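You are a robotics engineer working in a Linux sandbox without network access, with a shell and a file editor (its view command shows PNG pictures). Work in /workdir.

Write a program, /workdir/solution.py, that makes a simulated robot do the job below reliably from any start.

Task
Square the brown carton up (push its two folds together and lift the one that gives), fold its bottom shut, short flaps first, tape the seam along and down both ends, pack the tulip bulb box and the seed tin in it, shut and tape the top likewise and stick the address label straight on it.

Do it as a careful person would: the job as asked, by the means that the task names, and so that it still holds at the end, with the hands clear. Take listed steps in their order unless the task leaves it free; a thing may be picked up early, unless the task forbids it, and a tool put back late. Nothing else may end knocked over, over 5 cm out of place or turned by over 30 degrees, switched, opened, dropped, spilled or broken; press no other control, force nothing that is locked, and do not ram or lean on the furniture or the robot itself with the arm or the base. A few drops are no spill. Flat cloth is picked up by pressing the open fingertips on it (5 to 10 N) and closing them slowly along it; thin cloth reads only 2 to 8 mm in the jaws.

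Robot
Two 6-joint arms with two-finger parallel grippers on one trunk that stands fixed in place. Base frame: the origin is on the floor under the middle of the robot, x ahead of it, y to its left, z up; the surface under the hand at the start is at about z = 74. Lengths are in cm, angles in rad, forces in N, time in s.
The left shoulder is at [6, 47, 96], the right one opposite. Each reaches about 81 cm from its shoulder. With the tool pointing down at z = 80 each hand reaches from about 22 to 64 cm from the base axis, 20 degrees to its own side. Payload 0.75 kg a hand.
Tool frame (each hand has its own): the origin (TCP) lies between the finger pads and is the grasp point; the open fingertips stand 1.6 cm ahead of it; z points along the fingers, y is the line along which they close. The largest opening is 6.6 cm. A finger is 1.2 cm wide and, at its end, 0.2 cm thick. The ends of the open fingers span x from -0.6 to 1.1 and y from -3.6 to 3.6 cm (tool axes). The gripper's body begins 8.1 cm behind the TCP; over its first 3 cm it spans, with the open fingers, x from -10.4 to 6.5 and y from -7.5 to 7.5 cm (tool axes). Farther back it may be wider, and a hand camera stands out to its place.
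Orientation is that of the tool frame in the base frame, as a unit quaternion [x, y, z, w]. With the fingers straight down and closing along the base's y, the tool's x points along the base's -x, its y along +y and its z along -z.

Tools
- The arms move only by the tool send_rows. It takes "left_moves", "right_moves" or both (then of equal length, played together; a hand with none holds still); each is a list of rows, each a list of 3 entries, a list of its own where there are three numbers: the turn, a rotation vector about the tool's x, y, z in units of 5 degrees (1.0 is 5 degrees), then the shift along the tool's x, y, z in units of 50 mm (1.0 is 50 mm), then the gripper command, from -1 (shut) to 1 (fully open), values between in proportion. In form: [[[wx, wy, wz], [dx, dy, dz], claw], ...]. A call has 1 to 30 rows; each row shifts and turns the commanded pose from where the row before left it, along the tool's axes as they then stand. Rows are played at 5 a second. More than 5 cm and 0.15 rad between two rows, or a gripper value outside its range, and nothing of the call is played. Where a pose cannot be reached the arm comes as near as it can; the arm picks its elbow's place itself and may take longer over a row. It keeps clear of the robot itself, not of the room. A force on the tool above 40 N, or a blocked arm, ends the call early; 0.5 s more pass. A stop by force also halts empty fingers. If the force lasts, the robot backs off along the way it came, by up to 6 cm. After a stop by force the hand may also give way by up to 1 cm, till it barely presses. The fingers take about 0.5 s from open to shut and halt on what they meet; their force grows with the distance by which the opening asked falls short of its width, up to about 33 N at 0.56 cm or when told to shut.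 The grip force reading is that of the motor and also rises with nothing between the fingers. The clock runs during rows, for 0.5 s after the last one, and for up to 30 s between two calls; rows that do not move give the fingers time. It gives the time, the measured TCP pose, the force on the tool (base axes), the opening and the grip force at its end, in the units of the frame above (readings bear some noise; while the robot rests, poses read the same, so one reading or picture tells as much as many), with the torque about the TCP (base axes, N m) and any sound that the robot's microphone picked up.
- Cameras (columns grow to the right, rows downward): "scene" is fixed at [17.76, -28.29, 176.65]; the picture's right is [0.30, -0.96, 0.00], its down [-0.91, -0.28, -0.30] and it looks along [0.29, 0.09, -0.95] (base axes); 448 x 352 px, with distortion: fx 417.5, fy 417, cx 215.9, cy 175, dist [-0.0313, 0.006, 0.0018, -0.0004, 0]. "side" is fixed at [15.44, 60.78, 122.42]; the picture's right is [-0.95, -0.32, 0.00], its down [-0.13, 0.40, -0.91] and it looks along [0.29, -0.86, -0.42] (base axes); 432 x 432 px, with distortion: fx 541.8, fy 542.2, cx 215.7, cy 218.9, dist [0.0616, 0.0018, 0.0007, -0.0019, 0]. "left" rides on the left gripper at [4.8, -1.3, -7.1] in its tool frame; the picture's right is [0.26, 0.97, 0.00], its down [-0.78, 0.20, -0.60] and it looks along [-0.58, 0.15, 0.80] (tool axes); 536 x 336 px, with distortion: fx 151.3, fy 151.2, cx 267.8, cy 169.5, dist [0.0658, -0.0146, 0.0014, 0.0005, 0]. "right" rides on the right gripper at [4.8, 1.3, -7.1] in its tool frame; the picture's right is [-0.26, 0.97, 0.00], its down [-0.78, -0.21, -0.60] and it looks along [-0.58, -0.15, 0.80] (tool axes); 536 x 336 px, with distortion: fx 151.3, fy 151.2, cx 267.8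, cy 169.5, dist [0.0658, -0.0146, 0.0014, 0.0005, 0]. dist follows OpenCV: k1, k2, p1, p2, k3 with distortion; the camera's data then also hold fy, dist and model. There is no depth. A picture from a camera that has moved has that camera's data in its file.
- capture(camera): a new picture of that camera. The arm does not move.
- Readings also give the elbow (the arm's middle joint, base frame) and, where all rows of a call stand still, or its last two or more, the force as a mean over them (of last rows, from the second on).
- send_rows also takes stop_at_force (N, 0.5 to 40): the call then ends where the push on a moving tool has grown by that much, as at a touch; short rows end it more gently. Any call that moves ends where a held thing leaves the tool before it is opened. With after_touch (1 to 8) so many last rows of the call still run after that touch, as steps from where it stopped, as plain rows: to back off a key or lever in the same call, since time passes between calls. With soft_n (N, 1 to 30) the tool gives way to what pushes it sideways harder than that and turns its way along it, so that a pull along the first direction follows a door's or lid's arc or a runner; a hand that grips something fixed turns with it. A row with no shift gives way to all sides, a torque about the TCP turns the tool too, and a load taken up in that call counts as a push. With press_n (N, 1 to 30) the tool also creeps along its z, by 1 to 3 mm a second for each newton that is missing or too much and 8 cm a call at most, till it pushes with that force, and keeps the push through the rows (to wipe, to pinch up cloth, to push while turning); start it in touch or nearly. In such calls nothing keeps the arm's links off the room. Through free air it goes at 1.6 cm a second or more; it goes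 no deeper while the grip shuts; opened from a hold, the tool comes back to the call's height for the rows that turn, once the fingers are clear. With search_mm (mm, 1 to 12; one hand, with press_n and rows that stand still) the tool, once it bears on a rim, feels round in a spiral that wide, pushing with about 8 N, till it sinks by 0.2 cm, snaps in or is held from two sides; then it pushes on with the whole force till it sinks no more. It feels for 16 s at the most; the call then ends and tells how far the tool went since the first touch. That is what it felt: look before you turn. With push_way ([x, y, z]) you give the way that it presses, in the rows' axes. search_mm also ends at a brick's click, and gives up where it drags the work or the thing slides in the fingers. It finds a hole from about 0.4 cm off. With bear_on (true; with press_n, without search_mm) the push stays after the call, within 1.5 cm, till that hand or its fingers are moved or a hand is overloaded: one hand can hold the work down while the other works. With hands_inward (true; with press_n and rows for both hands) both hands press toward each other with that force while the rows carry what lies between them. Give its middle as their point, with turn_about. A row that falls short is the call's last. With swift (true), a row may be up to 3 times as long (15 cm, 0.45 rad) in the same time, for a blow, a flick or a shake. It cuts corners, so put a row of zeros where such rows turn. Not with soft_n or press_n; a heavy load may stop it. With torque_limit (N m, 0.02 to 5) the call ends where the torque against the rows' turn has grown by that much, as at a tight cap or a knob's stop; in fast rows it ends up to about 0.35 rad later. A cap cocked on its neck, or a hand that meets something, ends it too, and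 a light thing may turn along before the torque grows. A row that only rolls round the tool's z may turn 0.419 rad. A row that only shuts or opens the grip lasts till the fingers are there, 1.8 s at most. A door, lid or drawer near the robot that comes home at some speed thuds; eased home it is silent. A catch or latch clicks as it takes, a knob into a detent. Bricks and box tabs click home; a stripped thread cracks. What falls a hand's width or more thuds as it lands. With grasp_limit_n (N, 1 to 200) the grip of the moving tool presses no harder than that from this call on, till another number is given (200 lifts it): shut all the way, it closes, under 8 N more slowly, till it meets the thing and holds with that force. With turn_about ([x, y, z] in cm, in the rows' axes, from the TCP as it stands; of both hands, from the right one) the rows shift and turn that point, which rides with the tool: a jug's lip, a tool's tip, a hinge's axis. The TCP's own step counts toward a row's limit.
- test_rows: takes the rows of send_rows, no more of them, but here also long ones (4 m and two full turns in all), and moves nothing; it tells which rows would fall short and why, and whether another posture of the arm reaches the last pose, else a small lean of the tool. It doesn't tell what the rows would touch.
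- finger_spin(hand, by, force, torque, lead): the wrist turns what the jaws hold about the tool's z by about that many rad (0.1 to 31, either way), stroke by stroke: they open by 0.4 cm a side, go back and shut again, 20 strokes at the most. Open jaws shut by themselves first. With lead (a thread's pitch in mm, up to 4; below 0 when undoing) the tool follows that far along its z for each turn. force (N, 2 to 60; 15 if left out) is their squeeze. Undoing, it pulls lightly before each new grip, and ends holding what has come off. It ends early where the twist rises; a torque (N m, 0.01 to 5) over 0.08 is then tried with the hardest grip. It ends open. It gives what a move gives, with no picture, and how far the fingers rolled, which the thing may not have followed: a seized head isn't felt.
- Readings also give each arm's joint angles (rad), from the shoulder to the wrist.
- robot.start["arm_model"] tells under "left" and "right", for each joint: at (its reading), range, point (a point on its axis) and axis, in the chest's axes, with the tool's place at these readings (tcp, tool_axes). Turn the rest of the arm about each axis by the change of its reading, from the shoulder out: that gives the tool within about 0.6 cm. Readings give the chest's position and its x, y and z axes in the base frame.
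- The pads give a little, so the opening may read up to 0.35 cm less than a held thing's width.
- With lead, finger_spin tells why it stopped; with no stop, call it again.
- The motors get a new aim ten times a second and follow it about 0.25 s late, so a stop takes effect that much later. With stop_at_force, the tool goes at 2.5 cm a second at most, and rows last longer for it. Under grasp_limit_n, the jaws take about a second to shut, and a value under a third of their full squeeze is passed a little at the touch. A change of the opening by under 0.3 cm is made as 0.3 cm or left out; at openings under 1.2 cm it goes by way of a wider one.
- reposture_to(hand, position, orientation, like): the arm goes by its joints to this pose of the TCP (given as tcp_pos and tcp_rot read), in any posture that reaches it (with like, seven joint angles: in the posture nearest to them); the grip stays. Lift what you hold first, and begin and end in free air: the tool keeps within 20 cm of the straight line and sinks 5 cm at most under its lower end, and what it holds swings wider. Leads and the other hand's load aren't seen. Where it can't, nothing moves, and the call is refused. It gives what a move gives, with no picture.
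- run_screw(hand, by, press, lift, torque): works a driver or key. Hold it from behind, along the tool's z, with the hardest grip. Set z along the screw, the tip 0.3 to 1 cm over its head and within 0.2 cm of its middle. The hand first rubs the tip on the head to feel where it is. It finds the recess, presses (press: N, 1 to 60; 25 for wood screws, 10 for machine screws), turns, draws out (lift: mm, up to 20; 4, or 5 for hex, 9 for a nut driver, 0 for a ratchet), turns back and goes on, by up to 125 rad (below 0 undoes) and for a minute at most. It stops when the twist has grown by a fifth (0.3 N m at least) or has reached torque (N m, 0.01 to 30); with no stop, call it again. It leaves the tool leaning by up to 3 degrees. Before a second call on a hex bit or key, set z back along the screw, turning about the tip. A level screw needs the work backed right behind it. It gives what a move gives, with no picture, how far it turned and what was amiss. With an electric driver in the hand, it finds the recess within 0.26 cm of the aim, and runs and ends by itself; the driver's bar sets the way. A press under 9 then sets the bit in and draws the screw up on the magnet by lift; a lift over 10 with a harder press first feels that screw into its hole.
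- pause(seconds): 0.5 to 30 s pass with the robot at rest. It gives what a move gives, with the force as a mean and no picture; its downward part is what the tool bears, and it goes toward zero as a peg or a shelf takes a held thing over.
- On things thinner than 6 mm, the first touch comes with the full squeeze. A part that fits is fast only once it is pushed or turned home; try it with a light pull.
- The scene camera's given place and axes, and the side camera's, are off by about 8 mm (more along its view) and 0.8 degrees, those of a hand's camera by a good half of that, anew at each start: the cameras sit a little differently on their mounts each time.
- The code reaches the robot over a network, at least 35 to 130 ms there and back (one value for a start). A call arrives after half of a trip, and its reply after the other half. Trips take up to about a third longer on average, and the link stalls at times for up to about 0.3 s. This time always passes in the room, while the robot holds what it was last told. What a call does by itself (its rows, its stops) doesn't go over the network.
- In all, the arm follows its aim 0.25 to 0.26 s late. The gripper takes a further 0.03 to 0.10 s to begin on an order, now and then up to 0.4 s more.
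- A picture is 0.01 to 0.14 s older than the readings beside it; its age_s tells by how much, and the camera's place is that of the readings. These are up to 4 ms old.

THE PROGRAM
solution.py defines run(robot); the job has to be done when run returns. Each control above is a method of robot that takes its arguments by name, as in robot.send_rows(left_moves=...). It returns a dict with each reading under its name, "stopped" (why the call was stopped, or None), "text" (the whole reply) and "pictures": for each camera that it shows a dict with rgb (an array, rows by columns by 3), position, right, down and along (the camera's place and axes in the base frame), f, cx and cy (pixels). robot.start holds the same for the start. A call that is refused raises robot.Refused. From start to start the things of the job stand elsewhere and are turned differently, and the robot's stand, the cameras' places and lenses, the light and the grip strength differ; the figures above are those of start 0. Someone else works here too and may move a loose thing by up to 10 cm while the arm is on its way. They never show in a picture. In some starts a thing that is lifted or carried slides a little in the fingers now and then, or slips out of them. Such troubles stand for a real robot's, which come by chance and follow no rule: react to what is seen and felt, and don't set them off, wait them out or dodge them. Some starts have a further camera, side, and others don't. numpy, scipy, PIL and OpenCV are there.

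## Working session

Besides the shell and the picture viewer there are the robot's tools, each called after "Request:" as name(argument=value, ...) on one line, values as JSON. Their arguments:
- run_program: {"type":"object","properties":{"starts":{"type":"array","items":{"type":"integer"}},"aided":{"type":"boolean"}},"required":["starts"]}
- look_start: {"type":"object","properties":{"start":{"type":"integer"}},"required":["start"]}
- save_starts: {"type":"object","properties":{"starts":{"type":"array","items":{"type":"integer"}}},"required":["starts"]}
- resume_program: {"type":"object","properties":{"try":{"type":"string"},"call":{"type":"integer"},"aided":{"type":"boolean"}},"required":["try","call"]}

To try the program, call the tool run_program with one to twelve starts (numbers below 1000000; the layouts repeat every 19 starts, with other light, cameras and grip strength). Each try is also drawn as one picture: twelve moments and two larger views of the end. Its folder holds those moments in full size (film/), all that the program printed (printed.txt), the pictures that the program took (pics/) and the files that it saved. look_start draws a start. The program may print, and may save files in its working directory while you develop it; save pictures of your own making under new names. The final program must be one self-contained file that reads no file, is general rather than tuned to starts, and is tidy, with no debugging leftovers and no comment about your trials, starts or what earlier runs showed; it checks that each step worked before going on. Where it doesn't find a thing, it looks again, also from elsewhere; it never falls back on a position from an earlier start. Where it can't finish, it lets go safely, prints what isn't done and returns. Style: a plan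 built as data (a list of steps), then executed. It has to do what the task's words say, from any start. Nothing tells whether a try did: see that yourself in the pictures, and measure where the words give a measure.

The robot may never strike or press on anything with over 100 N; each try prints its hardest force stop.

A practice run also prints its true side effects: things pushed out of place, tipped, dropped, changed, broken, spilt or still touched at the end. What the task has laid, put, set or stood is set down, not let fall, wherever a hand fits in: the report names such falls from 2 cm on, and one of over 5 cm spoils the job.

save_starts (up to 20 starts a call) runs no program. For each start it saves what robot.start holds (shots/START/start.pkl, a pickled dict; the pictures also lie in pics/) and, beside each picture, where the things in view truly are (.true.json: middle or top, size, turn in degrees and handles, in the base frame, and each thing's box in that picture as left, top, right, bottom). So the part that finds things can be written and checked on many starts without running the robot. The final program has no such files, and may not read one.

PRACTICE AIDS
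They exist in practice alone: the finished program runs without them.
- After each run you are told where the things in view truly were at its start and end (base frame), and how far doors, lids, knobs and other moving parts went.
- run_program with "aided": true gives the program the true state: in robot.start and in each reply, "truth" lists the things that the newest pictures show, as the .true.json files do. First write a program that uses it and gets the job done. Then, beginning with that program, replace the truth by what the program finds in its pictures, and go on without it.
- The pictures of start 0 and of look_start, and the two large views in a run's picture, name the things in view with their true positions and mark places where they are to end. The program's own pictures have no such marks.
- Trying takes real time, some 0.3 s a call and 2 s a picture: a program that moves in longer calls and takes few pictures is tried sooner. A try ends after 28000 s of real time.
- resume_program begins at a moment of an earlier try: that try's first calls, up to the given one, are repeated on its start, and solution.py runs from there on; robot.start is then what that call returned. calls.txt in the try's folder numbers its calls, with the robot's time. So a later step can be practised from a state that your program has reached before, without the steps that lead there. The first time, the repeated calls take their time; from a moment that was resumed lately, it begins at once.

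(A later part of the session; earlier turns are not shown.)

```bash
cd /workdir && cat src/30_camera.py src/40_things.py src/60_close.py
```

```text
# ---------------------------------------------------------------- pictures and calibration

CELL = 0.25  # cell size of top views
PARK = {"left": vec(-0.35, -0.85, 2.25, 0, 1.55, -0.35), "right": vec(-0.8, -0.75, 2.15, 0, 1.55, -0.8)}
SURVEY = {  # joint angles that show each hand camera the table in many ways
    "left": [(-1.0, 0.35, 1.6, 0.6, 0.7, -1.85), (-0.78, 0.35, 1.4, -0.1, 1.2, -0.85),
             (-1.0, 0.7, 1.05, -0.8, 0.6, -0.7), (-0.9, 0.25, 1.6, -0.05, 1.0, 0.2),
             (-0.45, 0.05, 1.95, -0.85, 1.05, 0.9), (-1.1, 0.45, 1.25, 0.05, 1.3, 1.4),
             (-0.76, 0.3, 1.5, -0.1, 1.15, 2.1), (-0.8, 0.4, 1.35, -0.75, 0.7, 2.6)],
    "right": [(0.15, -0.24, 2.17, 0.0, 1.17, -1.9), (0.8, -0.05, 1.95, -0.1, 1.05, -1.2),
              (0.5, 0.05, 2.05, 0.85, 0.9, -0.1), (0.65, -0.05, 2.1, -0.45, 0.9, 0.5),
              (-0.05, -0.2, 2.3, 1.25, 1.4, 0.85), (-0.3, -0.2, 2.25, 1.05, 1.0, 1.4),
              (0.9, 0.5, 1.1, -0.2, 1.4, 1.65), (0.7, 0.1, 1.6, 0.0, 1.35, 2.3)]}


class Picture:
    """A picture with its camera's place."""

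    def __init__(self, data):
        self.rgb = np.asarray(data["rgb"])
        self.log = np.log(self.rgb.astype(np.float32) + 12)
        self.p = vec(*data["position"])
        self.R = frame(vec(*data["along"]), vec(*data["right"]))
        self.K = np.array([[data["f"], 0, data["cx"]], [0, data.get("fy", data["f"]), data["cy"]], [0, 0, 1]])
        self.dist = vec(*data.get("dist", [0] * 5))

    def nudge(self, by):
        self.p, self.R = self.p + by[:3], rot(by[3:]) @ self.R

    def pixel(self, points):
        local = (np.asarray(points) - self.p) @ self.R
        x, y = np.moveaxis(local[..., :2] / np.maximum(local[..., 2:], 1e-3), -1, 0)
        k1, k2, p1, p2, k3 = self.dist
        r = np.minimum(x * x + y * y, 4.5)
        gain = 1 + r * (k1 + r * (k2 + r * k3))
        bent = [x * gain + 2 * p1 * x * y + p2 * (r + 2 * x * x), y * gain + p1 * (r + 2 * y * y) + 2 * p2 * x * y]
        return np.stack(bent, -1) * np.diag(self.K)[:2] + self.K[:2, 2]

    def ray(self, pixels):
        pixels = np.asarray(pixels, float)
        flat = cv2.undistortPoints(pixels.reshape(-1, 1, 2), self.K, self.dist).reshape(pixels.shape)
        return np.concatenate([flat, np.ones_like(flat[..., :1])], -1) @ self.R.T

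    def ground(self, pixels, z):
        """Where the rays through these pixels meet height z."""
        ray = self.ray(pixels)
        return self.p + ray * (z - self.p[2]) / ray[..., 2:]

    def sample(self, image, points):
        """The image's values at a two-dimensional array of points."""
        where = np.clip(self.pixel(points), -9, 2000).astype(np.float32)
        return cv2.remap(image, where[..., 0], where[..., 1], cv2.INTER_LINEAR)


def floor_grid(z=TABLE):
    x, y = np.meshgrid(np.arange(85, 10, -CELL), np.arange(50, -85, -CELL), indexing="ij")
    return np.stack([x, y, np.full_like(x, z)], -1)


def morph(mask, operation, radius):
    size = 2 * int(radius) + 1
    disk = cv2.getStructuringElement(cv2.MORPH_ELLIPSE, (size, size))
    return cv2.morphologyEx(mask.astype(np.uint8), operation, disk) > 0


def largest(mask):
    labels, count = ndimage.label(mask)
    return labels == 1 + np.argmax(np.bincount(labels.ravel())[1:]) if count else mask


def blur(image, sigma):
    return cv2.GaussianBlur(image.astype(np.float32), (0, 0), sigma)


def is_green(log):
    return (log[..., 1] - log[..., 0] > 0.13) & (log[..., 1] - log[..., 2] > 0.05)


def is_brown(log):
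    warmth = log[..., 0] - log[..., 1]
    return (warmth > 0.08) & (warmth < 0.45) & (log[..., 1] - log[..., 2] > 0.2)


def table_map(scene):
    """Points on the table and the flat carton, and which of them are that."""
    points = floor_grid()
    log = scene.sample(scene.log, points)
    card = morph(largest(morph(is_brown(log), cv2.MORPH_OPEN, 4)), cv2.MORPH_CLOSE, 8)
    wood = largest(morph(is_green(log), cv2.MORPH_CLOSE, 2))
    points[..., 2] += blur(morph(card, cv2.MORPH_DILATE, 1), 2)
    return points, morph(morph(wood | card, cv2.MORPH_CLOSE, 3), cv2.MORPH_ERODE, 4)


def drift(points, camera):
    """How what is seen at points of a level plane drifts as the camera shifts and turns."""
    ray = points - camera
    move = np.concatenate([np.broadcast_to(np.eye(3), (len(ray), 3, 3)), np.cross(np.eye(3), ray[:, None])], 1)
    return move[..., :2] - ray[:, None, :2] * move[..., 2:] / ray[:, None, 2:]


def mismatch(scene, picture, flat, points, usable, scale):
    """Normal equations, in both cameras' poses, of the difference between their top views."""
    ray = points - picture.p
    near = norm(ray, axis=-1)
    seen = (usable & (picture.sample(flat, points) > 0.9) & (-ray[..., 2] > 0.33 * near)).astype(np.float32)
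    if seen.sum() * CELL**2 < 300:
        return None
    crop = ndimage.find_objects(seen.astype(int))[0]
    points, seen, shrink = points[crop], seen[crop], max(1, int(scale / CELL / 1.2))

    def small(image):
        size = (image.shape[1] // shrink, image.shape[0] // shrink)
        return cv2.resize(image.astype(np.float32), size, interpolation=cv2.INTER_AREA)

    weight, cells = small(seen), small(points)
    cell, inside = abs(cells[0, 0, 0] - cells[1, 0, 0]), weight > 0.9

    def features(source):
        log = small(source.sample(source.log, points) * seen[..., None])
        hue, light, wide = (blur(layer, k * scale / cell) / np.maximum(blur(weight, k * scale / cell), 1e-3) for
                            layer, k in ((log[..., 0] - log[..., 1], 1), (log.mean(-1), 1), (log.mean(-1), 3)))
        return np.stack([hue, light - wide], -1)

    ours, theirs = features(picture), features(scene)
    slope = -np.stack(np.gradient((ours + theirs) / 2, axis=(0, 1)), -1)[inside] / cell
    ours, theirs, cells = ours[inside], theirs[inside], cells[inside].astype(float)
    error = ours - theirs * np.clip((ours.std(0) + 0.01) / (theirs.std(0) + 0.01), 0.7, 1.4)
    error -= np.median(error, 0)
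    J = np.einsum("nfk,npk->nfp", slope, np.concatenate([drift(cells, picture.p), -drift(cells, scene.p)], 1))
    noise = np.maximum(1.5 * np.median(np.abs(error), 0), 0.008) + 0.25 * scale * norm(slope, axis=-1)
    trust = np.minimum(1, 30 / small(near[crop])[inside])[:, None] * cell / max(scale, 0.5)
    weighted = (J * (trust**2 / 30 / (noise**2 + 0.25 * error**2))[..., None]).reshape(-1, 12)
    return weighted.T @ J.reshape(-1, 12), weighted.T @ error.ravel(), np.corrcoef(ours[:, 0], theirs[:, 0])[0, 1]


def register(scene, picture, points, usable):
    """Move a hand picture's camera till its top view matches the scene's; give the fit's weights."""
    soft = blur(picture.log, 0.7)
    flat = morph(morph(is_green(soft) | is_brown(soft), cv2.MORPH_CLOSE, 2), cv2.MORPH_ERODE, 1).astype(np.float32)
    given, prior = Pose(picture.p, picture.R), np.diag(vec(1.5, 1.5, 1.5, 0.1, 0.1, 0.1) ** -2)
    for scale in (2.5, 1.2, 0.6, 0.3):
        for gain in (1.5, 1.5, 1.5, 1, 1):
            found = mismatch(scene, picture, flat, points, usable, scale)
            if found is None:
                return None
            H, slope, likeness = found
            moved = np.r_[picture.p - given.p, rotvec(picture.R @ given.R.T)]
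            picture.nudge(gain * np.linalg.solve(H[:6, :6] + prior, slope[:6] - prior @ moved))
    return H if likeness > 0.8 else None


class Eyes:
    """Takes pictures and knows where the cameras truly are."""

    def __init__(self, rig):
        self.rig = rig
        self.scene_error = np.zeros(6)
        self.mounts = {}
        for hand, arm in rig.arms.items():
            picture, tool = Picture(rig.robot.start["pictures"][hand]), forward(hand, arm.q)
            self.mounts[hand] = Pose(tool.R.T @ (picture.p - tool.p), tool.R.T @ picture.R)

    def capture(self, camera):
        return Picture(self.rig.robot.capture(camera=camera)["pictures"][camera])

    def joints(self, hand, picture):
        """The joint readings that go with a hand picture."""
        R = picture.R @ self.mounts[hand].R.T
        return inverse(hand, Pose(picture.p - R @ self.mounts[hand].p, R), self.rig.arms[hand].q)

    def camera(self, arm, q):
        tool, mount = arm.true(q), self.mounts[arm.hand]
        R = tool.R @ mount.R
        return Pose(tool.p + tool.R @ mount.p + R @ arm.mount[:3], R @ rot(arm.mount[3:]))

    def look(self, camera="scene"):
        picture = self.capture(camera)
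        if camera == "scene":
            picture.nudge(self.scene_error)
        else:
            picture.p, picture.R = self.camera(self.rig.arms[camera], self.joints(camera, picture))
        return picture

    def survey(self, hand):
        """Find the hand camera's place, as the scene camera has it, in many postures."""
        scene, shots = self.capture("scene"), []
        for q in SURVEY[hand]:
            self.rig.swing(**{hand: vec(*q)})
            self.rig.stay(hand, rows=2)
            picture = self.capture(hand)
            shots.append((picture, self.joints(hand, picture)))
        self.rig.swing(**{hand: PARK[hand]})
        points, usable = table_map(scene)
        fits = [(picture, q, register(scene, picture, points, usable)) for picture, q in shots]
        return [(hand, q, Pose(picture.p, picture.R), H) for picture, q, H in fits if H is not None]

    def calibrate(self, views):
        """Fit the joints' offsets and the cameras' errors to surveyed views; give each view's misfit."""
        spread = np.r_[0.5, 0.5, 0.8, rad([0.5] * 3), np.tile(
            np.r_[rad([1.2, 0.4, 0.4, 3, 2, 2]), [0.15] * 3, 0.35, 0.35, 0.6, rad([0.35] * 3)], 2)]
        slack = np.diag(vec(0.1, 0.1, 0.1, 0.002, 0.002, 0.002) ** 2)
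        terms = [(np.linalg.solve(H[:6, :6], H[:6, 6:]),
                  np.linalg.cholesky(np.linalg.inv(np.linalg.inv(H[:6, :6]) + slack)).T) for *_, H in views]

        def errors(x):
            self.scene_error, *parts = np.split(x * spread, [6, 12, 15, 21, 27, 30])
            for i, arm in enumerate(self.rig.arms.values()):
                arm.offset, arm.base, arm.mount = parts[3 * i:3 * i + 3]
            found = []
            for (hand, q, seen, _), (coupling, weight) in zip(views, terms):
                model = self.camera(self.rig.arms[hand], q)
                error = np.r_[model.p - seen.p, rotvec(model.R @ seen.R.T)]
                found.append(weight @ (error + coupling @ self.scene_error))
            return np.array(found)

        x, trust = np.zeros(len(spread)), np.ones((len(views), 1))
        for _ in range(4):
            x = least_squares(lambda v: np.r_[(trust * errors(v)).ravel(), v], x, method="lm", xtol=1e-3).x
            misfit = (errors(x) ** 2).sum(1)
            trust = (1 + misfit[:, None] / 20) ** -0.5
        return misfit


# ---------------------------------------------------------------- the things' measures

CARD, FLAP = 0.35, 7.5
LONG, WIDE, HIGH = 10.68, 7.68, 5.15  # from the carton's middle to its walls' and long flaps' creases
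ROLLER, ROLLER_RADIUS = vec(23.45, -3.27, 0), 1.25  # in the gun's frame, from the handle's middle
NOSE = 24.0
GUN_HEFT = vec(45, 4, 0)
PINCH = 0.6  # how far ahead of the TCP a handle pivots

Item = namedtuple("Item", "name length width height oblong weight tilt")
TULIPS = Item("tulip bulb box", 13.0, 5.2, 7.0, True, 1.5, 5)
TIN = Item("seed tin", 5.5, 5.5, 7.5, False, 1.0, 0)
LABEL = (11.4, 7.6)


# ---------------------------------------------------------------- folding an end shut

def grip_for(width):
    return width / 3.3 - 1


def beside_flap(angle, radius, off):
    """How far inward and up from its crease a point lies that is off the outside of a bent flap."""
    return radius * sin(angle) - off * cos(angle), radius * cos(angle) + off * sin(angle)


def at_short_flap(box, side, angle, az, pitch, off=0.4, up=0):
    inward, z = beside_flap(angle, np.interp(angle, (30, 75, 135, 160), (6.3, 4.0, 3.5, 3.3)), off)
    return box.tool(side * (LONG - inward), 0, z - 0.4 + up, 90 + 90 * side + az, pitch, 90 * side)


def crease_short_flaps(job):
    """Fold both short flaps in at once, so that the pushes cancel, and let them spring back."""
    rig, box = job.rig, job.box

    def both(*stages):
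        return {hand: [at_short_flap(box, side, angle, 0, 60, off, up) for angle, off, up in stages]
                for hand, side in zip(HANDS, (-1, 1))}

    rig.left.grip = rig.right.grip = -1
    rig.fly(**both((0, 3, 8), (0, 2, 0), (105, 0.4, 0)))
    rig.move(**both((0, 2, 0)))
    rig.settle(*HANDS)
    rig.move(step=1, hold=3, **both(*[(angle, 0.4, 0) for angle in range(0, 106, 15)]))
    rig.move(step=2, **both((60, 1, 0), (40, 2.5, 2), (0, 4, 10)))


def pin_short_flaps(job):
    """Overbend the right short flap, hold the left one, and wedge the right fingers between their tips."""
    rig, box = job.rig, job.box

    def left(angle, off=0.4, up=0):
        return at_short_flap(box, -1, angle, -25, np.interp(angle, (45, 100), (20, 25)), off, up)

    def right(angle, off=0.4, up=0):
        return at_short_flap(box, 1, angle, 0, np.interp(angle, (110, 150), (60, 78)), off, up)

    def wedge(z, roll=-90, s=0):
        return box.tool(s, -2.7, z, 180, 90, roll)

    over = [wedge(9, 90, 5), wedge(9, 0, 5), wedge(9, -90, 5), wedge(5), wedge(2)]
    rig.left.grip = rig.right.grip = -1
    rig.fly(left=[left(45, 1, 8), left(100)], right=[right(45, 1, 10), right(150), *over, wedge(-2)])
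    rig.move(left=left(45, 1, 1), right=right(45, 1, 1))
    rig.settle(*HANDS, within=0.25)
    angles = range(60, 151, 15)
    rig.move(step=1, hold=15, push={"left": -4 * Z},
             left=[left(min(angle, 100)) for angle in angles], right=[right(angle) for angle in angles])
    rig.move(left=left(80), push={"left": -2 * Z})
    rig.move(right=[right(120), right(90, 1.5), right(70, 2, 1), *over], swing=0.14)
    rig.settle("right")
    rig.move(right=wedge(-0.6), step=1)
    rig.settle("right")
    rig.jaws(right=grip_for(3.6))
    for width in np.arange(3.92, 6.6, 0.32):
        before = rig.right.width
        rig.jaws(rows=1, right=grip_for(width))
        if rig.right.width - before < 0.17:
            break
    width = rig.right.width
    rig.jaws(rows=1, right=grip_for(width - 0.35))
    rig.jaws(rows=1, right=grip_for(width + 0.08))
    rig.move(right=wedge(-2.2), step=0.5, hold=1, push={"right": -3 * Z})
    rig.move(left=[left(80, 1.2), shifted(left(80, 1.7), box.way(-8))], push={"left": 0 * Z})


def fold_far_flap(job):
    """One left finger folds the far long flap; the other then hooks the far wall."""
    rig, box = job.rig, job.box

    def left(angle, off=0.5, back=0):
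        inward, z = beside_flap(angle, np.interp(angle, (30, 90), (6.2, 5.5)), off)
        pose = box.tool(-5.2 - back, WIDE - inward, z, -27, 26, -13)
        return shifted(pose, 3.4 * pose.R[:, 1])

    rig.move(left=[left(0, 2.5, 12), left(0, 2.5, 3), left(0, 2)], grip={"left": 1})
    rig.settle("left")
    rig.move(left=left(0))
    for angle in (20, 45, 70, 90):
        rig.move(left=left(angle), step=0.7, push={"left": -4.5 * box.way(0, cos(angle), sin(angle))})
    rig.press(left=-7 * Z)
    rig.jaws(rows=2, right=-0.5)
    rig.move(right=[shifted(rig.right.target, box.way(*by)) for by in ((0, 0, 2), (0, -0.5, 5), (8, 0, 14))],
             step=1.5, push={"right": 0 * Z})


def fold_near_flap(job):
    rig, box = job.rig, job.box

    def right(angle, off=0.4):
        inward, z = beside_flap(angle, np.interp(angle, (10, 90), (6.5, 4.5)), off)
        return box.tool(0, inward + 3.3 - WIDE, z, 180, 55)

    rig.right.grip = 1
    rig.fly(right=[shifted(right(0, 2), box.way(2, 0, 10)), right(0, 2), right(90)])
    rig.move(right=right(0, 2))
    rig.settle("right")
    rig.move(right=right(0))
    hook = rig.left.target
    for angle in (20, 45, 70, 90):
        rig.move(left=hook, right=right(angle), step=0.7,
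                 push={"left": box.way(0, -4 * cos(angle), -7), "right": 4 * box.way(0, cos(angle), -sin(angle))})
    rig.press(right=-9 * Z)


def shift_hold(rig, hand, pose, force, grip=1):
    """Lift a hand off the carton and press it down again at pose."""
    rig.press(rows=1, **{hand: 0 * Z})
    rig.move(grip={hand: grip}, **{hand: [shifted(rig.arms[hand].target, 2.5 * Z), shifted(pose, 2.2 * Z)]})
    rig.settle(hand, within=0.25)
    rig.move(step=1, **{hand: pose})
    rig.press(rows=3, **{hand: -force * Z})


def hand_over_flaps(job):
    """Hand over hand, till the left fingers hold both flaps near the right end."""
    rig, box = job.rig, job.box
    shift_hold(rig, "left", box.tool(-6, 0, 0.4, -25, 26), 10)
    shift_hold(rig, "right", box.tool(9.5, 0, 0.4, 180, 50), 8)
    shift_hold(rig, "left", box.tool(5, 0, 0.4, -35, 28), 12)
    rig.move(right=[shifted(rig.right.target, box.way(*by)) for by in ((0, 0, 2), (8, 0, 14))], push={"right": 0 * Z})
```

```bash
cd /workdir && cat src/65_tape.py src/70_pack.py src/75_label.py src/80_job.py dev.py mk.py e.py
```

```text
# ---------------------------------------------------------------- taping

def take_gun(job):
    """Pinch the handle from above, and lift it so that the gun swings down in the pinch."""
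    rig, gun = job.rig, job.gun

    def hand(s, z, pitch=90, az=0):
        return Pose(gun.at(1 + s, 0, 1 + z), aim(gun.yaw + az, pitch))

    lift = [hand(2, 14, 70), hand(8, 25, 35), hand(10, 32, 8, 15)]
    rig.right.grip = 1
    rig.fly(right=[hand(0, 20), hand(0, 0), *lift])
    rig.move(right=hand(0, 3))
    rig.settle("right")
    rig.move(right=hand(0, 0), step=1.5)
    rig.jaws(rows=5, limit=200, right=-1)
    rig.move(right=lift, step=2.5, push={"right": 2 * Z})
    rig.right.push = 0 * Z


def note_gun_in_hand(job):
    job.held = held = job.find_gun_in_hand()
    job.rig.right.lever, job.rig.right.heft = held.p + held.R @ ROLLER, held.R @ GUN_HEFT


def with_gun(job, gun):
    """The TCP pose that puts the held gun in a pose."""
    R = gun.R @ job.held.R.T
    return Pose(gun.p - R @ job.held.p, R)


def at_roller(job, s, z, lean, t=0):
    """The TCP pose with the roller's middle at a point over the seam; the gun leans back by lean."""
    R = job.box.R @ turn(Y, -lean) @ np.column_stack([-Z, -X, Y])
    return with_gun(job, Pose(job.box.at(s, t, z) - R @ ROLLER, R))


def roller_place(job):
    pose = job.rig.right.pose
    return job.box.local(pose.p + pose.R @ job.rig.right.lever)


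def lay_tape(job):
    """One strip: up the left end, along the seam, down the right end, and cut."""
    rig, box = job.rig, job.box
    wall, top = LONG + CARD / 2 + ROLLER_RADIUS, CARD / 2 + ROLLER_RADIUS
    side = 0.0

    def roll(s, z, lean, push, step=0.7, **options):
        nonlocal side
        rig.move(right=at_roller(job, s, z, lean, side), step=step, push={"right": box.way(push[0], 0, push[1])}, **options)
        side = np.clip(side - 0.6 * roller_place(job)[1], -2, 2)
        job.trace()

    rig.move(right=[at_roller(job, *stage) for stage in ((22, 7, -30, -4), (8, 6, -15, -8))], step=2.5)
    note_gun_in_hand(job)
    rig.move(right=[at_roller(job, *stage) for stage in ((-12, 5, -8, -8), (-15.5, 3, -5, -6), (-15.5, -2, 0, -2), (-15, -5, 0))], step=2.5)
    rig.settle("right", within=0.2)
    roll(-wall - 0.5, -6, -3, (0, 0))
    rig.heard = ""
    roll(-wall + 2, -6, -3, (3.8, 0), hold=2)
    for z in (-4, -1):
        roll(-wall + 2, z, -3, (3.8, 0))
    roll(-wall + 1, 0, -3, (2, 0))
    roll(-wall + 1, top + 0.3, -3, (0.5, 0))
    roll(-9.3, top + 0.3, -3, (0.5, 0))
    roll(-9, top, -3, (0.5, -4.5), hold=1)
    shift_hold(rig, "left", box.tool(1, 5.7, 0.4, -42, 28), 12, grip=-1)
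    for s, lean in ((-4, -8), (0, -18), (4, -28), (8.5, -40)):
        roll(s, top, lean, (0, -4.2))
    roll(wall + 1, top, -60, (0, 0))
    roll(wall + 1, -1.5, -80, (0, 0), step=1)
    job.checkpoint("wall")
    for z in (-1.5, -3, -4.5, -6, -7):
        roll(wall, z, -84, (-5, 0))
    job.trace(1)
    for lean in (-50, -42, -35, -28):
        roll(wall, -6.5, lean, (-4, 0), step=1.5)
        if "snap" in rig.heard:
            break
    rig.move(right=at_roller(job, wall + 8, -3, lean), step=1.5, push={"right": 0 * Z})
    rig.move(left=[shifted(rig.left.target, by) for by in (3 * Z, box.way(-10, 8, 14))], push={"left": 0 * Z})


def return_gun(job):
    """Stand the gun on its nose and lower the handle till it lies as it lay."""
    rig, gun = job.rig, job.gun
    slant = deg(np.arctan2(job.held.R[0, 0], job.held.R[2, 0]))
    reach = vec(NOSE - job.grasp, 0, 0)

    def hand(dip, pitch, up=0):
        pinch = gun.at(NOSE) + (up + 0.8 * sin(dip)) * Z - gun.R @ turn(Y, dip) @ reach
        R = aim(gun.yaw, pitch)
        return Pose(pinch - PINCH * R[:, 2], R)

    rig.move(right=[shifted(rig.right.target, 10 * Z), hand(55, 55 - slant, 10)], step=2.5)
    rig.move(right=hand(55, 55 - slant, 2), step=2)
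    rig.settle("right", within=0.3)
    job.trace(2)
    rig.right.lever, rig.right.heft = np.zeros(3), np.zeros(3)
    rig.move(right=[hand(dip, np.interp(dip, (0, 55), (70, 55 - slant))) for dip in range(55, -1, -11)], step=1.5)
    job.trace(2)
    rig.jaws(rows=4, right=0.6)
    rig.move(right=shifted(rig.right.target, 14 * Z))


# ---------------------------------------------------------------- turning over and packing

def best_way(arm, ways):
    """Of several paths, the first that keeps well off the joint limits, or else the best."""
    rated = [(min(arm.posture(way)[0], 0.12), -i) for i, way in enumerate(ways)]
    return ways[-max(rated)[1]]


def turn_over(job):
    """Squeeze the end walls between the open fingertips, level with the centre of mass, and roll both hands."""
    rig = job.rig
    start, end = job.box.moved(z=-HIGH - 1.3), job.upright.moved(z=-HIGH + 1.3)
    high = [Place((*place.p[:2], 95), place.yaw) for place in (start, end)]
    turning = [(high[0].toward(high[1], angle / 180), angle, 0) for angle in range(0, 181, 20)]
    stages = [(start.moved(z=14), 0, 4), (start, 0, 2), (start, 0, 0), *turning,
              (end.moved(z=1.5), 180, 0), (end, 180, 0), (end, 180, 3), (end.moved(z=16), 180, 5)]

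    def hands(way, part=slice(None)):
        return {hand: [tip(axis.at(side * (LONG + CARD / 2 + off)),
                           turn(axis.way(1), way * (angle + lead))
                           @ aim(axis.yaw + 90 + 90 * side, pitch * cos(angle + lead), 180))
                       for axis, angle, off in stages[part]]
                for hand, side, pitch, lead in (("left", -1, 15, 15), ("right", 1, 20, 0))}

    way = max((1, -1), key=lambda w: min(rig.arms[hand].posture(path)[0] for hand, path in hands(w).items()))

    def go(first, last, squeeze=8, lift=0.5, **options):
        axis = stages[first][0]
        rig.move(**hands(way, slice(first, last)), **options,
                 push={"left": axis.way(squeeze, 0, lift), "right": axis.way(-squeeze, 0, lift)})
        if squeeze: job.trace(1)

    rig.left.grip = rig.right.grip = 1
    rig.fly(**hands(way))
    go(1, 2, 0, 0)
    rig.settle(*HANDS)
    go(2, 3, 0, 0, step=0.6)
    rig.press(rows=4, left=start.way(8), right=start.way(-8))
    go(3, 4, step=2)
    go(4, 7)
    go(7, 10)
    go(10, -3, step=2)
    go(-3, -2, lift=0, step=0.5, hold=1)
    rig.press(rows=3, left=0 * Z, right=0 * Z)
    go(-2, None, 0, 0, step=2)


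def over_item(item, place, up=0, tilt=0):
    """The TCP pose for an item's top at a place, its fingers tilted away from the shoulder."""
    outward = heading(azimuth(place.p - SHOULDER["left"]))
    return Pose(place.at(z=item.height + up), turn(np.cross(outward, Z), tilt) @ aim(place.yaw, 90))


def pack(job, item, spot, turns):
    rig, box = job.rig, job.box
    place = job.find_item(item)
    floor = -2 * HIGH + 1.5 * CARD

    def way(grasp, yaw):
        at = place.moved(yaw=grasp)
        inside = [over_item(item, box.moved(s, 0, floor, yaw), up, tilt) for s, up, tilt in (
            (min(spot, -4.5), 19.5, 12), (min(spot, -3), 9, 7), (spot, 3.2, item.tilt), (spot, 0, item.tilt))]
        return [over_item(item, at, 8), over_item(item, at, -0.2), over_item(item, at, 19.5), *inside]

    grasps = (0, 180) if item.oblong else [azimuth(place.p - SHOULDER["left"]) - place.yaw + by for by in (90, -90)]
    path = best_way(rig.left, [way(grasp, yaw) for yaw in turns for grasp in grasps])
    rig.left.grip = 1
    rig.fly(left=path)
    rig.move(left=shifted(path[1], 3 * Z))
    rig.settle("left")
    rig.move(left=path[1], step=1)
    rig.jaws(rows=6, limit=15, left=-1)
    rig.move(left=path[2:4], step=2.5, push={"left": item.weight * Z})
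    rig.settle("left", within=0.25)
    rig.move(left=path[4:6], step=1.5)
    rig.settle("left", within=0.25)
    rig.move(left=path[6], step=0.7, hold=1)
    job.trace(3)
    rig.left.push, rig.left.trim = 0 * Z, np.zeros(6)
    rig.jaws(left=grip_for(item.width + 0.9))
    rig.move(left=[path[5], path[4], path[3]], step=2)
    job.trace(3)


# ---------------------------------------------------------------- the label

def take_label(job):
    """Pinch the end that overhangs the feeder and peel the label off."""
    rig, label = job.rig, job.find_label()
    job.label_az = -20

    def hand(s, z=0, pitch=12):
        return label.tool(s - LABEL[0] / 2, 0, z, job.label_az, pitch, -90)

    rig.left.grip = 0
    rig.fly(left=[hand(-3, 14, 30), hand(-3), hand(2), hand(-8, 14)])
    rig.move(left=hand(-3))
    rig.settle("left")
    rig.move(left=hand(1.8), step=1)
    rig.settle("left")
    rig.jaws(rows=5, limit=200, left=-1)
    rig.move(left=[hand(0, 1), hand(-4, 2), hand(-8, 6), hand(-8, 16)], step=1)
    job.trace(4)


def stick_label(job):
    """Lay the label on the far half of the top; the right fingers dab it down before the left ones let go."""
    rig, box = job.rig, job.box
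    pinched = 1.8 - LABEL[0] / 2

    def left(s, z, pitch=26):
        return box.tool(pinched + s, 3.4, z, job.label_az, pitch, -90)

    def right(s, z):
        return box.tool(s, 3.4, z, 180, 65)

    def dab(s):
        rig.move(right=[shifted(rig.right.target, 1.2 * Z), right(s, 1.5)], push={"right": 0 * Z})
        rig.move(right=right(s, 0.4), step=0.6)
        rig.press(right=-6 * Z)

    rig.right.grip = grip_for(4.2)
    rig.fly(right=[right(10, 14), right(4.5, 0), right(-5, 0)])
    rig.move(left=[left(0, 12, 15), left(0, 8, 15)])
    rig.settle("left")
    job.trace(4)
    rig.move(left=left(0, 3, 20), step=1)
    rig.move(left=left(0, 0.6), step=0.7)
    rig.settle("left")
    job.trace(4)
    rig.move(right=right(4.7, 3))
    rig.settle("right")
    for s in (4.7, 2.2, -0.3):
        dab(s)
        job.trace(4)
    rig.move(left=left(0, 1.1), grip={"left": grip_for(1.2)}, hold=2)
    rig.move(left=left(-3, 1.1), step=0.5)
    job.trace(4)
    rig.move(left=[left(-10, 3), left(-14, 14)], step=2)
    for s in (-2.6, -4.9):
        dab(s)
        job.trace(4)
    rig.move(right=[right(-4.9, 3), right(5, 14)], push={"right": 0 * Z})


class Job:
    grasp = 0.5
# ---------------- development harness (not part of the final program)
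import warnings; warnings.simplefilter("ignore")
import os,pickle,base64,zlib,time,traceback
np.set_printoptions(suppress=True,precision=2,linewidth=200)
MOCK=bool(os.environ.get('MOCK'))
class Proxy:
    def __init__(s,robot,n=0): s.r=robot; s.n=n; s.start=robot.start; s.Refused=robot.Refused; s.truth={}; s.all={}; s.t=0; s.log=[]; s.note(robot.start)
    def note(s,r):
        if isinstance(r.get('truth'),list) and r['truth']: s.truth={t['name']:t for t in r['truth']}; s.all.update(s.truth)
        if 'left_tcp_pos' in r: s.last=r; s.t=r.get('t',0)
    def __getattr__(s,k):
        if k.startswith('__') or k=='r': raise AttributeError(k)
        def f(**kw):
            s.n+=1; r=getattr(s.r,k)(**kw); s.note(r)
            ex=[l[:260] for l in r.get('text','').split('\n') if l.strip() and not l.startswith(('t:','left_','right_','left joints','right joints','chest ','truth','picture'))] if k!='capture' else []
            if ex: print('  [',s.n,ex,']') if 'heard' not in ex[0] or len(ex)>1 else print(ex[0][7:].upper(),end=' ')
            return r
        return f
    def __getstate__(s): return {'n':s.n,'all':s.all,'last':{k:v for k,v in s.last.items() if k!='pictures'}}
def ck(job,name):
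    if MOCK: return
    pickle.dump(job,open(f'ck_{name}.pkl','wb')) if False else open(f'ck_{name}.bin','wb').write(zlib.compress(dumps(job)))
    print(f'== {name} call {job.rig.robot.n} t {job.rig.robot.t}')
class _P(pickle.Pickler):
    def persistent_id(s,o):
        if isinstance(o,type) and globals().get(o.__name__) is o and o.__module__==__name__: return o.__name__
class _U(pickle.Unpickler):
    def persistent_load(s,n): return globals()[n]
def dumps(o):
    import io; f=io.BytesIO(); _P(f).dump(o); return f.getvalue()
def restore(robot):
    import io; job=_U(io.BytesIO(zlib.decompress(base64.b64decode(SAVED)))).load(); old=job.rig.robot.__dict__
    if MOCK: robot.load(old['last'],old['all'],{h:a.sent for h,a in job.rig.arms.items()})
    job.rig.robot=Proxy(robot,old['n']); job.rig.robot.all={**old['all'],**job.rig.robot.all}; job.rig.robot.last=old['last']; job.rig.heard=''; [a.__dict__.pop('load',0) for a in job.rig.arms.values()]; return job
def show(job,*hands,tag=''):
    for h in hands:
        a=job.rig.arms[h]; p,t=a.pose,a.target
        print(f' {tag}{h[0]} tip',tip_of(t).round(1),'err',(tip_of(p)-tip_of(t)).round(2),deg(rotvec(p.R@t.R.T)).round(1),'F',a.force.round(0),'w',a.width)
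def tbox(T):
    T={k[13:]:v for k,v in T.items() if k.startswith('brown carton')}
    ax=lambda **S:unit(sum(s*vec(*T[n.replace('_',' ')]['axis']) for n,s in S.items() if n.replace('_',' ') in T))
    a=ax(left_wall=-1,right_wall=-1,back_wall=-1)
    e=ax(front_bottom_flap=-1,back_bottom_flap=1,front_top_flap=1,back_top_flap=-1)
    u=ax(left_bottom_flap=1,right_bottom_flap=-1,left_top_flap=-1,right_top_flap=1)
    c=np.mean([vec(*T[n]['centre'])+d for n,d in (('left wall',10.68*e),('right wall',-10.68*e),('back wall',-7.68*u),('',7.68*u)) if n in T],0)
    e=unit(e-a*(a@e)); return c,np.column_stack([e,a,np.cross(e,a)]),deg(np.arccos(e@u))
def state(job,*cams,tag=''):
    r=job.rig.robot; T={}
    for c in cams or ('scene','side'): r.truth={}; r.capture(camera=c); T.update(r.truth)
    r.truth=T
    s=' '.join(f"{n[13:].replace(' wall','W').replace(' bottom flap','B').replace(' top flap','T')}={t['now']:.0f}" for n,t in sorted(T.items()) if "now" in t and (abs(t["now"])>2.5 or "wall" in n) and n[13:] not in ("back wall","right wall"))
    try: c,R,th=tbox(T); s+=f" c={c.round(1)} yaw={azimuth(R[:,0]):.0f} ez={R[2,0]:.2f} a={R[:,1].round(2)}"
    except Exception: pass
    print('   ',tag,s); return T
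def boot(robot):
    job=Job(); job.rig=rig=Rig(Proxy(robot)); job.eyes=eyes=Eyes(rig); rig.swing(**PARK); rig.robot.capture(camera='scene')
    V=eyes.survey('left')+eyes.survey('right')
    if not MOCK: eyes.calibrate(V)
    rig.robot.capture(camera='scene'); ck(job,'cal'); return job
def gun_true(job,cam='right'):
    r=job.rig.robot; r.capture(camera=cam); g=r.all['red tape gun']; P=job.rig.right.pose; v=P.R[:,1]; h=vec(*g['handles'][0])
    if MOCK: return Pose(vec(0,0,1.3),turn(Y,-90+20))
    d=vec(*g['centre'])-h; u=unit(d-v*(v@d)); G=np.column_stack([u,v,np.cross(u,v)]); rel=Pose(P.R.T@(h-P.p),P.R.T@G)
    print('  gun in hand',rel.p.round(2),'beta',deg(np.arctan2(-rel.R[2,2],rel.R[2,0])).round(1),'dv',(v@d).round(2),'tilt',g['tilt']); return rel
def gun_at(roller,t,phi):
    u=-np.cos(rad(phi))*Z+np.sin(rad(phi))*t; v=-np.sin(rad(phi))*Z-np.cos(rad(phi))*t
    return Pose(roller-23.45*u+3.27*v,np.column_stack([u,v,np.cross(u,v)]))
def holding(g,rel): R=g.R@rel.R.T; return Pose(g.p-R@rel.p,R)
def safe(f):
    def run(robot):
        try: f(robot)
        except Exception as e:
            if MOCK: raise
            print('FAIL',repr(e)[:200],[l.lineno for l in traceback.extract_tb(e.__traceback__)][1:3],traceback.extract_tb(e.__traceback__)[1].line[:70])
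    return run
def cage(H,e,th,R,pitch=65,sink=0):
    n=np.sin(rad(pitch))*e-np.cos(rad(pitch))*Z
    F=H+(15.35*np.cos(rad(th))+0.15)*e; F[2]=TABLE+0.35+15.35*np.sin(rad(th))-sink
    su=6.6*(np.sin(rad(pitch))+np.cos(rad(pitch))/np.tan(rad(max(th,pitch))))
    return tip(F-su*e+3.3*n,R)

def carton(job,*cams):
    state(job,*(cams or ('scene',))); T=job.rig.robot.all
    th=rad(T['brown carton left wall']['now']); w=T['brown carton']; yaw=w['yaw']; c=vec(*w['centre']); u=heading(yaw+90); u*=np.sign(u@(vec(*T['brown carton inside']['top'])-c))
    c=c+7.68*(np.cos(th)*heading(yaw)+np.sin(th)*u); print('   box',c.round(1),yaw,deg(th).round()); return (vec(38,-14,86.55),-65) if MOCK else (c,yaw)

def gun_pose(job,cam='right'):
    """True pose of the gun (handle middle), from the truth and the tool's closing axis."""
    r=job.rig.robot; r.capture(camera=cam); g=r.all['red tape gun']; P=job.rig.right.pose; h=vec(*g['handles'][0]); d=vec(*g['centre'])-h
    if MOCK: b=rad(-46); uu=vec(-np.sin(b),0,np.cos(b)); return Pose(vec(0,0.3,0),np.column_stack([uu,Y,np.cross(uu,Y)]))
    w=unit(np.cross(d,P.R[:,1])); u=turn(w,-deg(np.arctan2(1.8,9.35)))@unit(d); G=np.column_stack([u,np.cross(w,u),w]); return Pose(P.R.T@(h-P.p),P.R.T@G)
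def gshow(job,rel,top,e,tag=''):
    arm=job.rig.right; A=np.column_stack([e,np.cross(Z,e),Z]); now=gun_pose(job)
    f=lambda P,rel:A.T@(P.p+P.R@(rel.p+rel.R@ROLLER)-top)-1.25*Z
    G=A.T@arm.pose.R@now.R
    print(f'  {tag} roller aim',f(arm.target,rel).round(1),'joints',f(arm.pose,rel).round(1),'true',f(arm.pose,now).round(1),'lean',deg(np.arctan2(G[0,0],-G[2,0])).round(),'w',G[:,2].round(2),'F',(A.T@arm.force).round(),'wd',arm.width); return now

def trace(job,k=0):
    arm=job.rig.right; box=job.box
    if k==1: state(job,'scene','side'); return
    if k==4:
        r=job.rig.robot; r.capture(camera='side'); l=r.all['address label']; print('   label',box.local(vec(*l['centre'])).round(1),round(wrap(l['yaw']+90-box.yaw)),l['tilt'],l['foot_top_z']); return
    if k==3:
        r=job.rig.robot; r.capture(camera='left'); show(job,'left'); print('   ',[(n[:4],box.local(vec(*r.all[n]['centre'])).round(1).tolist(),round(wrap(r.all[n]['yaw']-box.yaw)),r.all[n]['tilt']) for n in ('tulip bulb box','seed tin')]); return
    if k==2: job.rig.robot.capture(camera='right'); job.rig.robot.capture(camera='side'); g=job.rig.robot.all['red tape gun']; print('  gun',g['handles'][0],g['yaw'],g['tilt'],g['foot_top_z']); show(job,'right'); return
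    f=lambda P:box.local(P.p+P.R@arm.lever).round(1)
    h=gun_pose(job); P=arm.pose; G=box.R.T@P.R@h.R; print('  ',f(arm.target),f(P),box.local(P.p+P.R@(h.p+h.R@ROLLER)).round(1),deg(np.arctan2(G[0,0],-G[2,0])).round(),(box.R.T@arm.force).round(),arm.width)
Job.trace=trace
def true_held(job):
    h=gun_pose(job); print('  held',h.p.round(2),deg(np.arctan2(h.R[0,0],h.R[2,0])).round(1)); return h
Job.find_gun_in_hand=true_held
def true_box(job,z=None):
    if MOCK: return job.box
    T=job.rig.robot.all; state(job,'scene'); w=T['brown carton']; th=T['brown carton left wall']['now']; yaw=wrap(w['yaw']+90,180)-90; c=vec(*w['centre']); u=heading(yaw+90); u*=np.sign(u@(vec(*T['brown carton inside']['top'])-c))
    c=c+7.68*(cos(th)*heading(w['yaw'])+sin(th)*u); return Place(c+HIGH*Z,yaw)
def true_gun(job):
    g=job.rig.robot.all['red tape gun']; return Place(g['handles'][0],g['yaw'])
Job.checkpoint=ck

def true_item(job,item):
    r=job.rig.robot; r.capture(camera='scene'); t=r.all[item.name]; return Place((*t['centre'][:2],TABLE),t['yaw'])
Job.find_item=true_item

def true_label(job):
    l=job.rig.robot.all['address label']; return Place(l['centre'],l['yaw']+90)
Job.find_label=true_label
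# mk.py EXP [RUN CKNAME] : build solution.py from src/*.py + dev.py + EXP; dry-run it
import sys,glob,base64,subprocess,os
s=''.join(open(f).read() for f in sorted(glob.glob('src/[0-8]*.py')))+open('dev.py').read(); a=sys.argv[2:]
if len(a)==2:
    d=glob.glob(f'runs/{int(a[0]):03d}_*' if a[0].isdigit() else f'runs/{a[0]}')[0]
    s+=f"SAVED={base64.b64encode(open(f'{d}/ck_{a[1]}.bin','rb').read())!r}\n"
    print(os.path.basename(d),[l for l in open(d+'/printed.txt') if l.startswith(f'== {a[1]} ')][-1:])
open('solution.py','w').write(s+open(sys.argv[1]).read())
os.environ['EXP']=sys.argv[1]; subprocess.run(['python3','mock2.py',a[0] if len(a)==1 else '0'])
@safe
def run(robot):
    job=restore(robot); rig=job.rig; r=rig.robot
    Job.trace=lambda j,k=0: trace(j,k) if k else print(roller_place(j).round(1),end=' ')
    job.gun=true_gun(job); take_gun(job); note_gun_in_hand(job); lay_tape(job); return_gun(job); rig.swing(**PARK); job.box=true_box(job); r.capture(camera='side'); ck(job,'shut')
    take_label(job); ck(job,'label'); stick_label(job); rig.swing(**PARK); trace(job,4); state(job)
```

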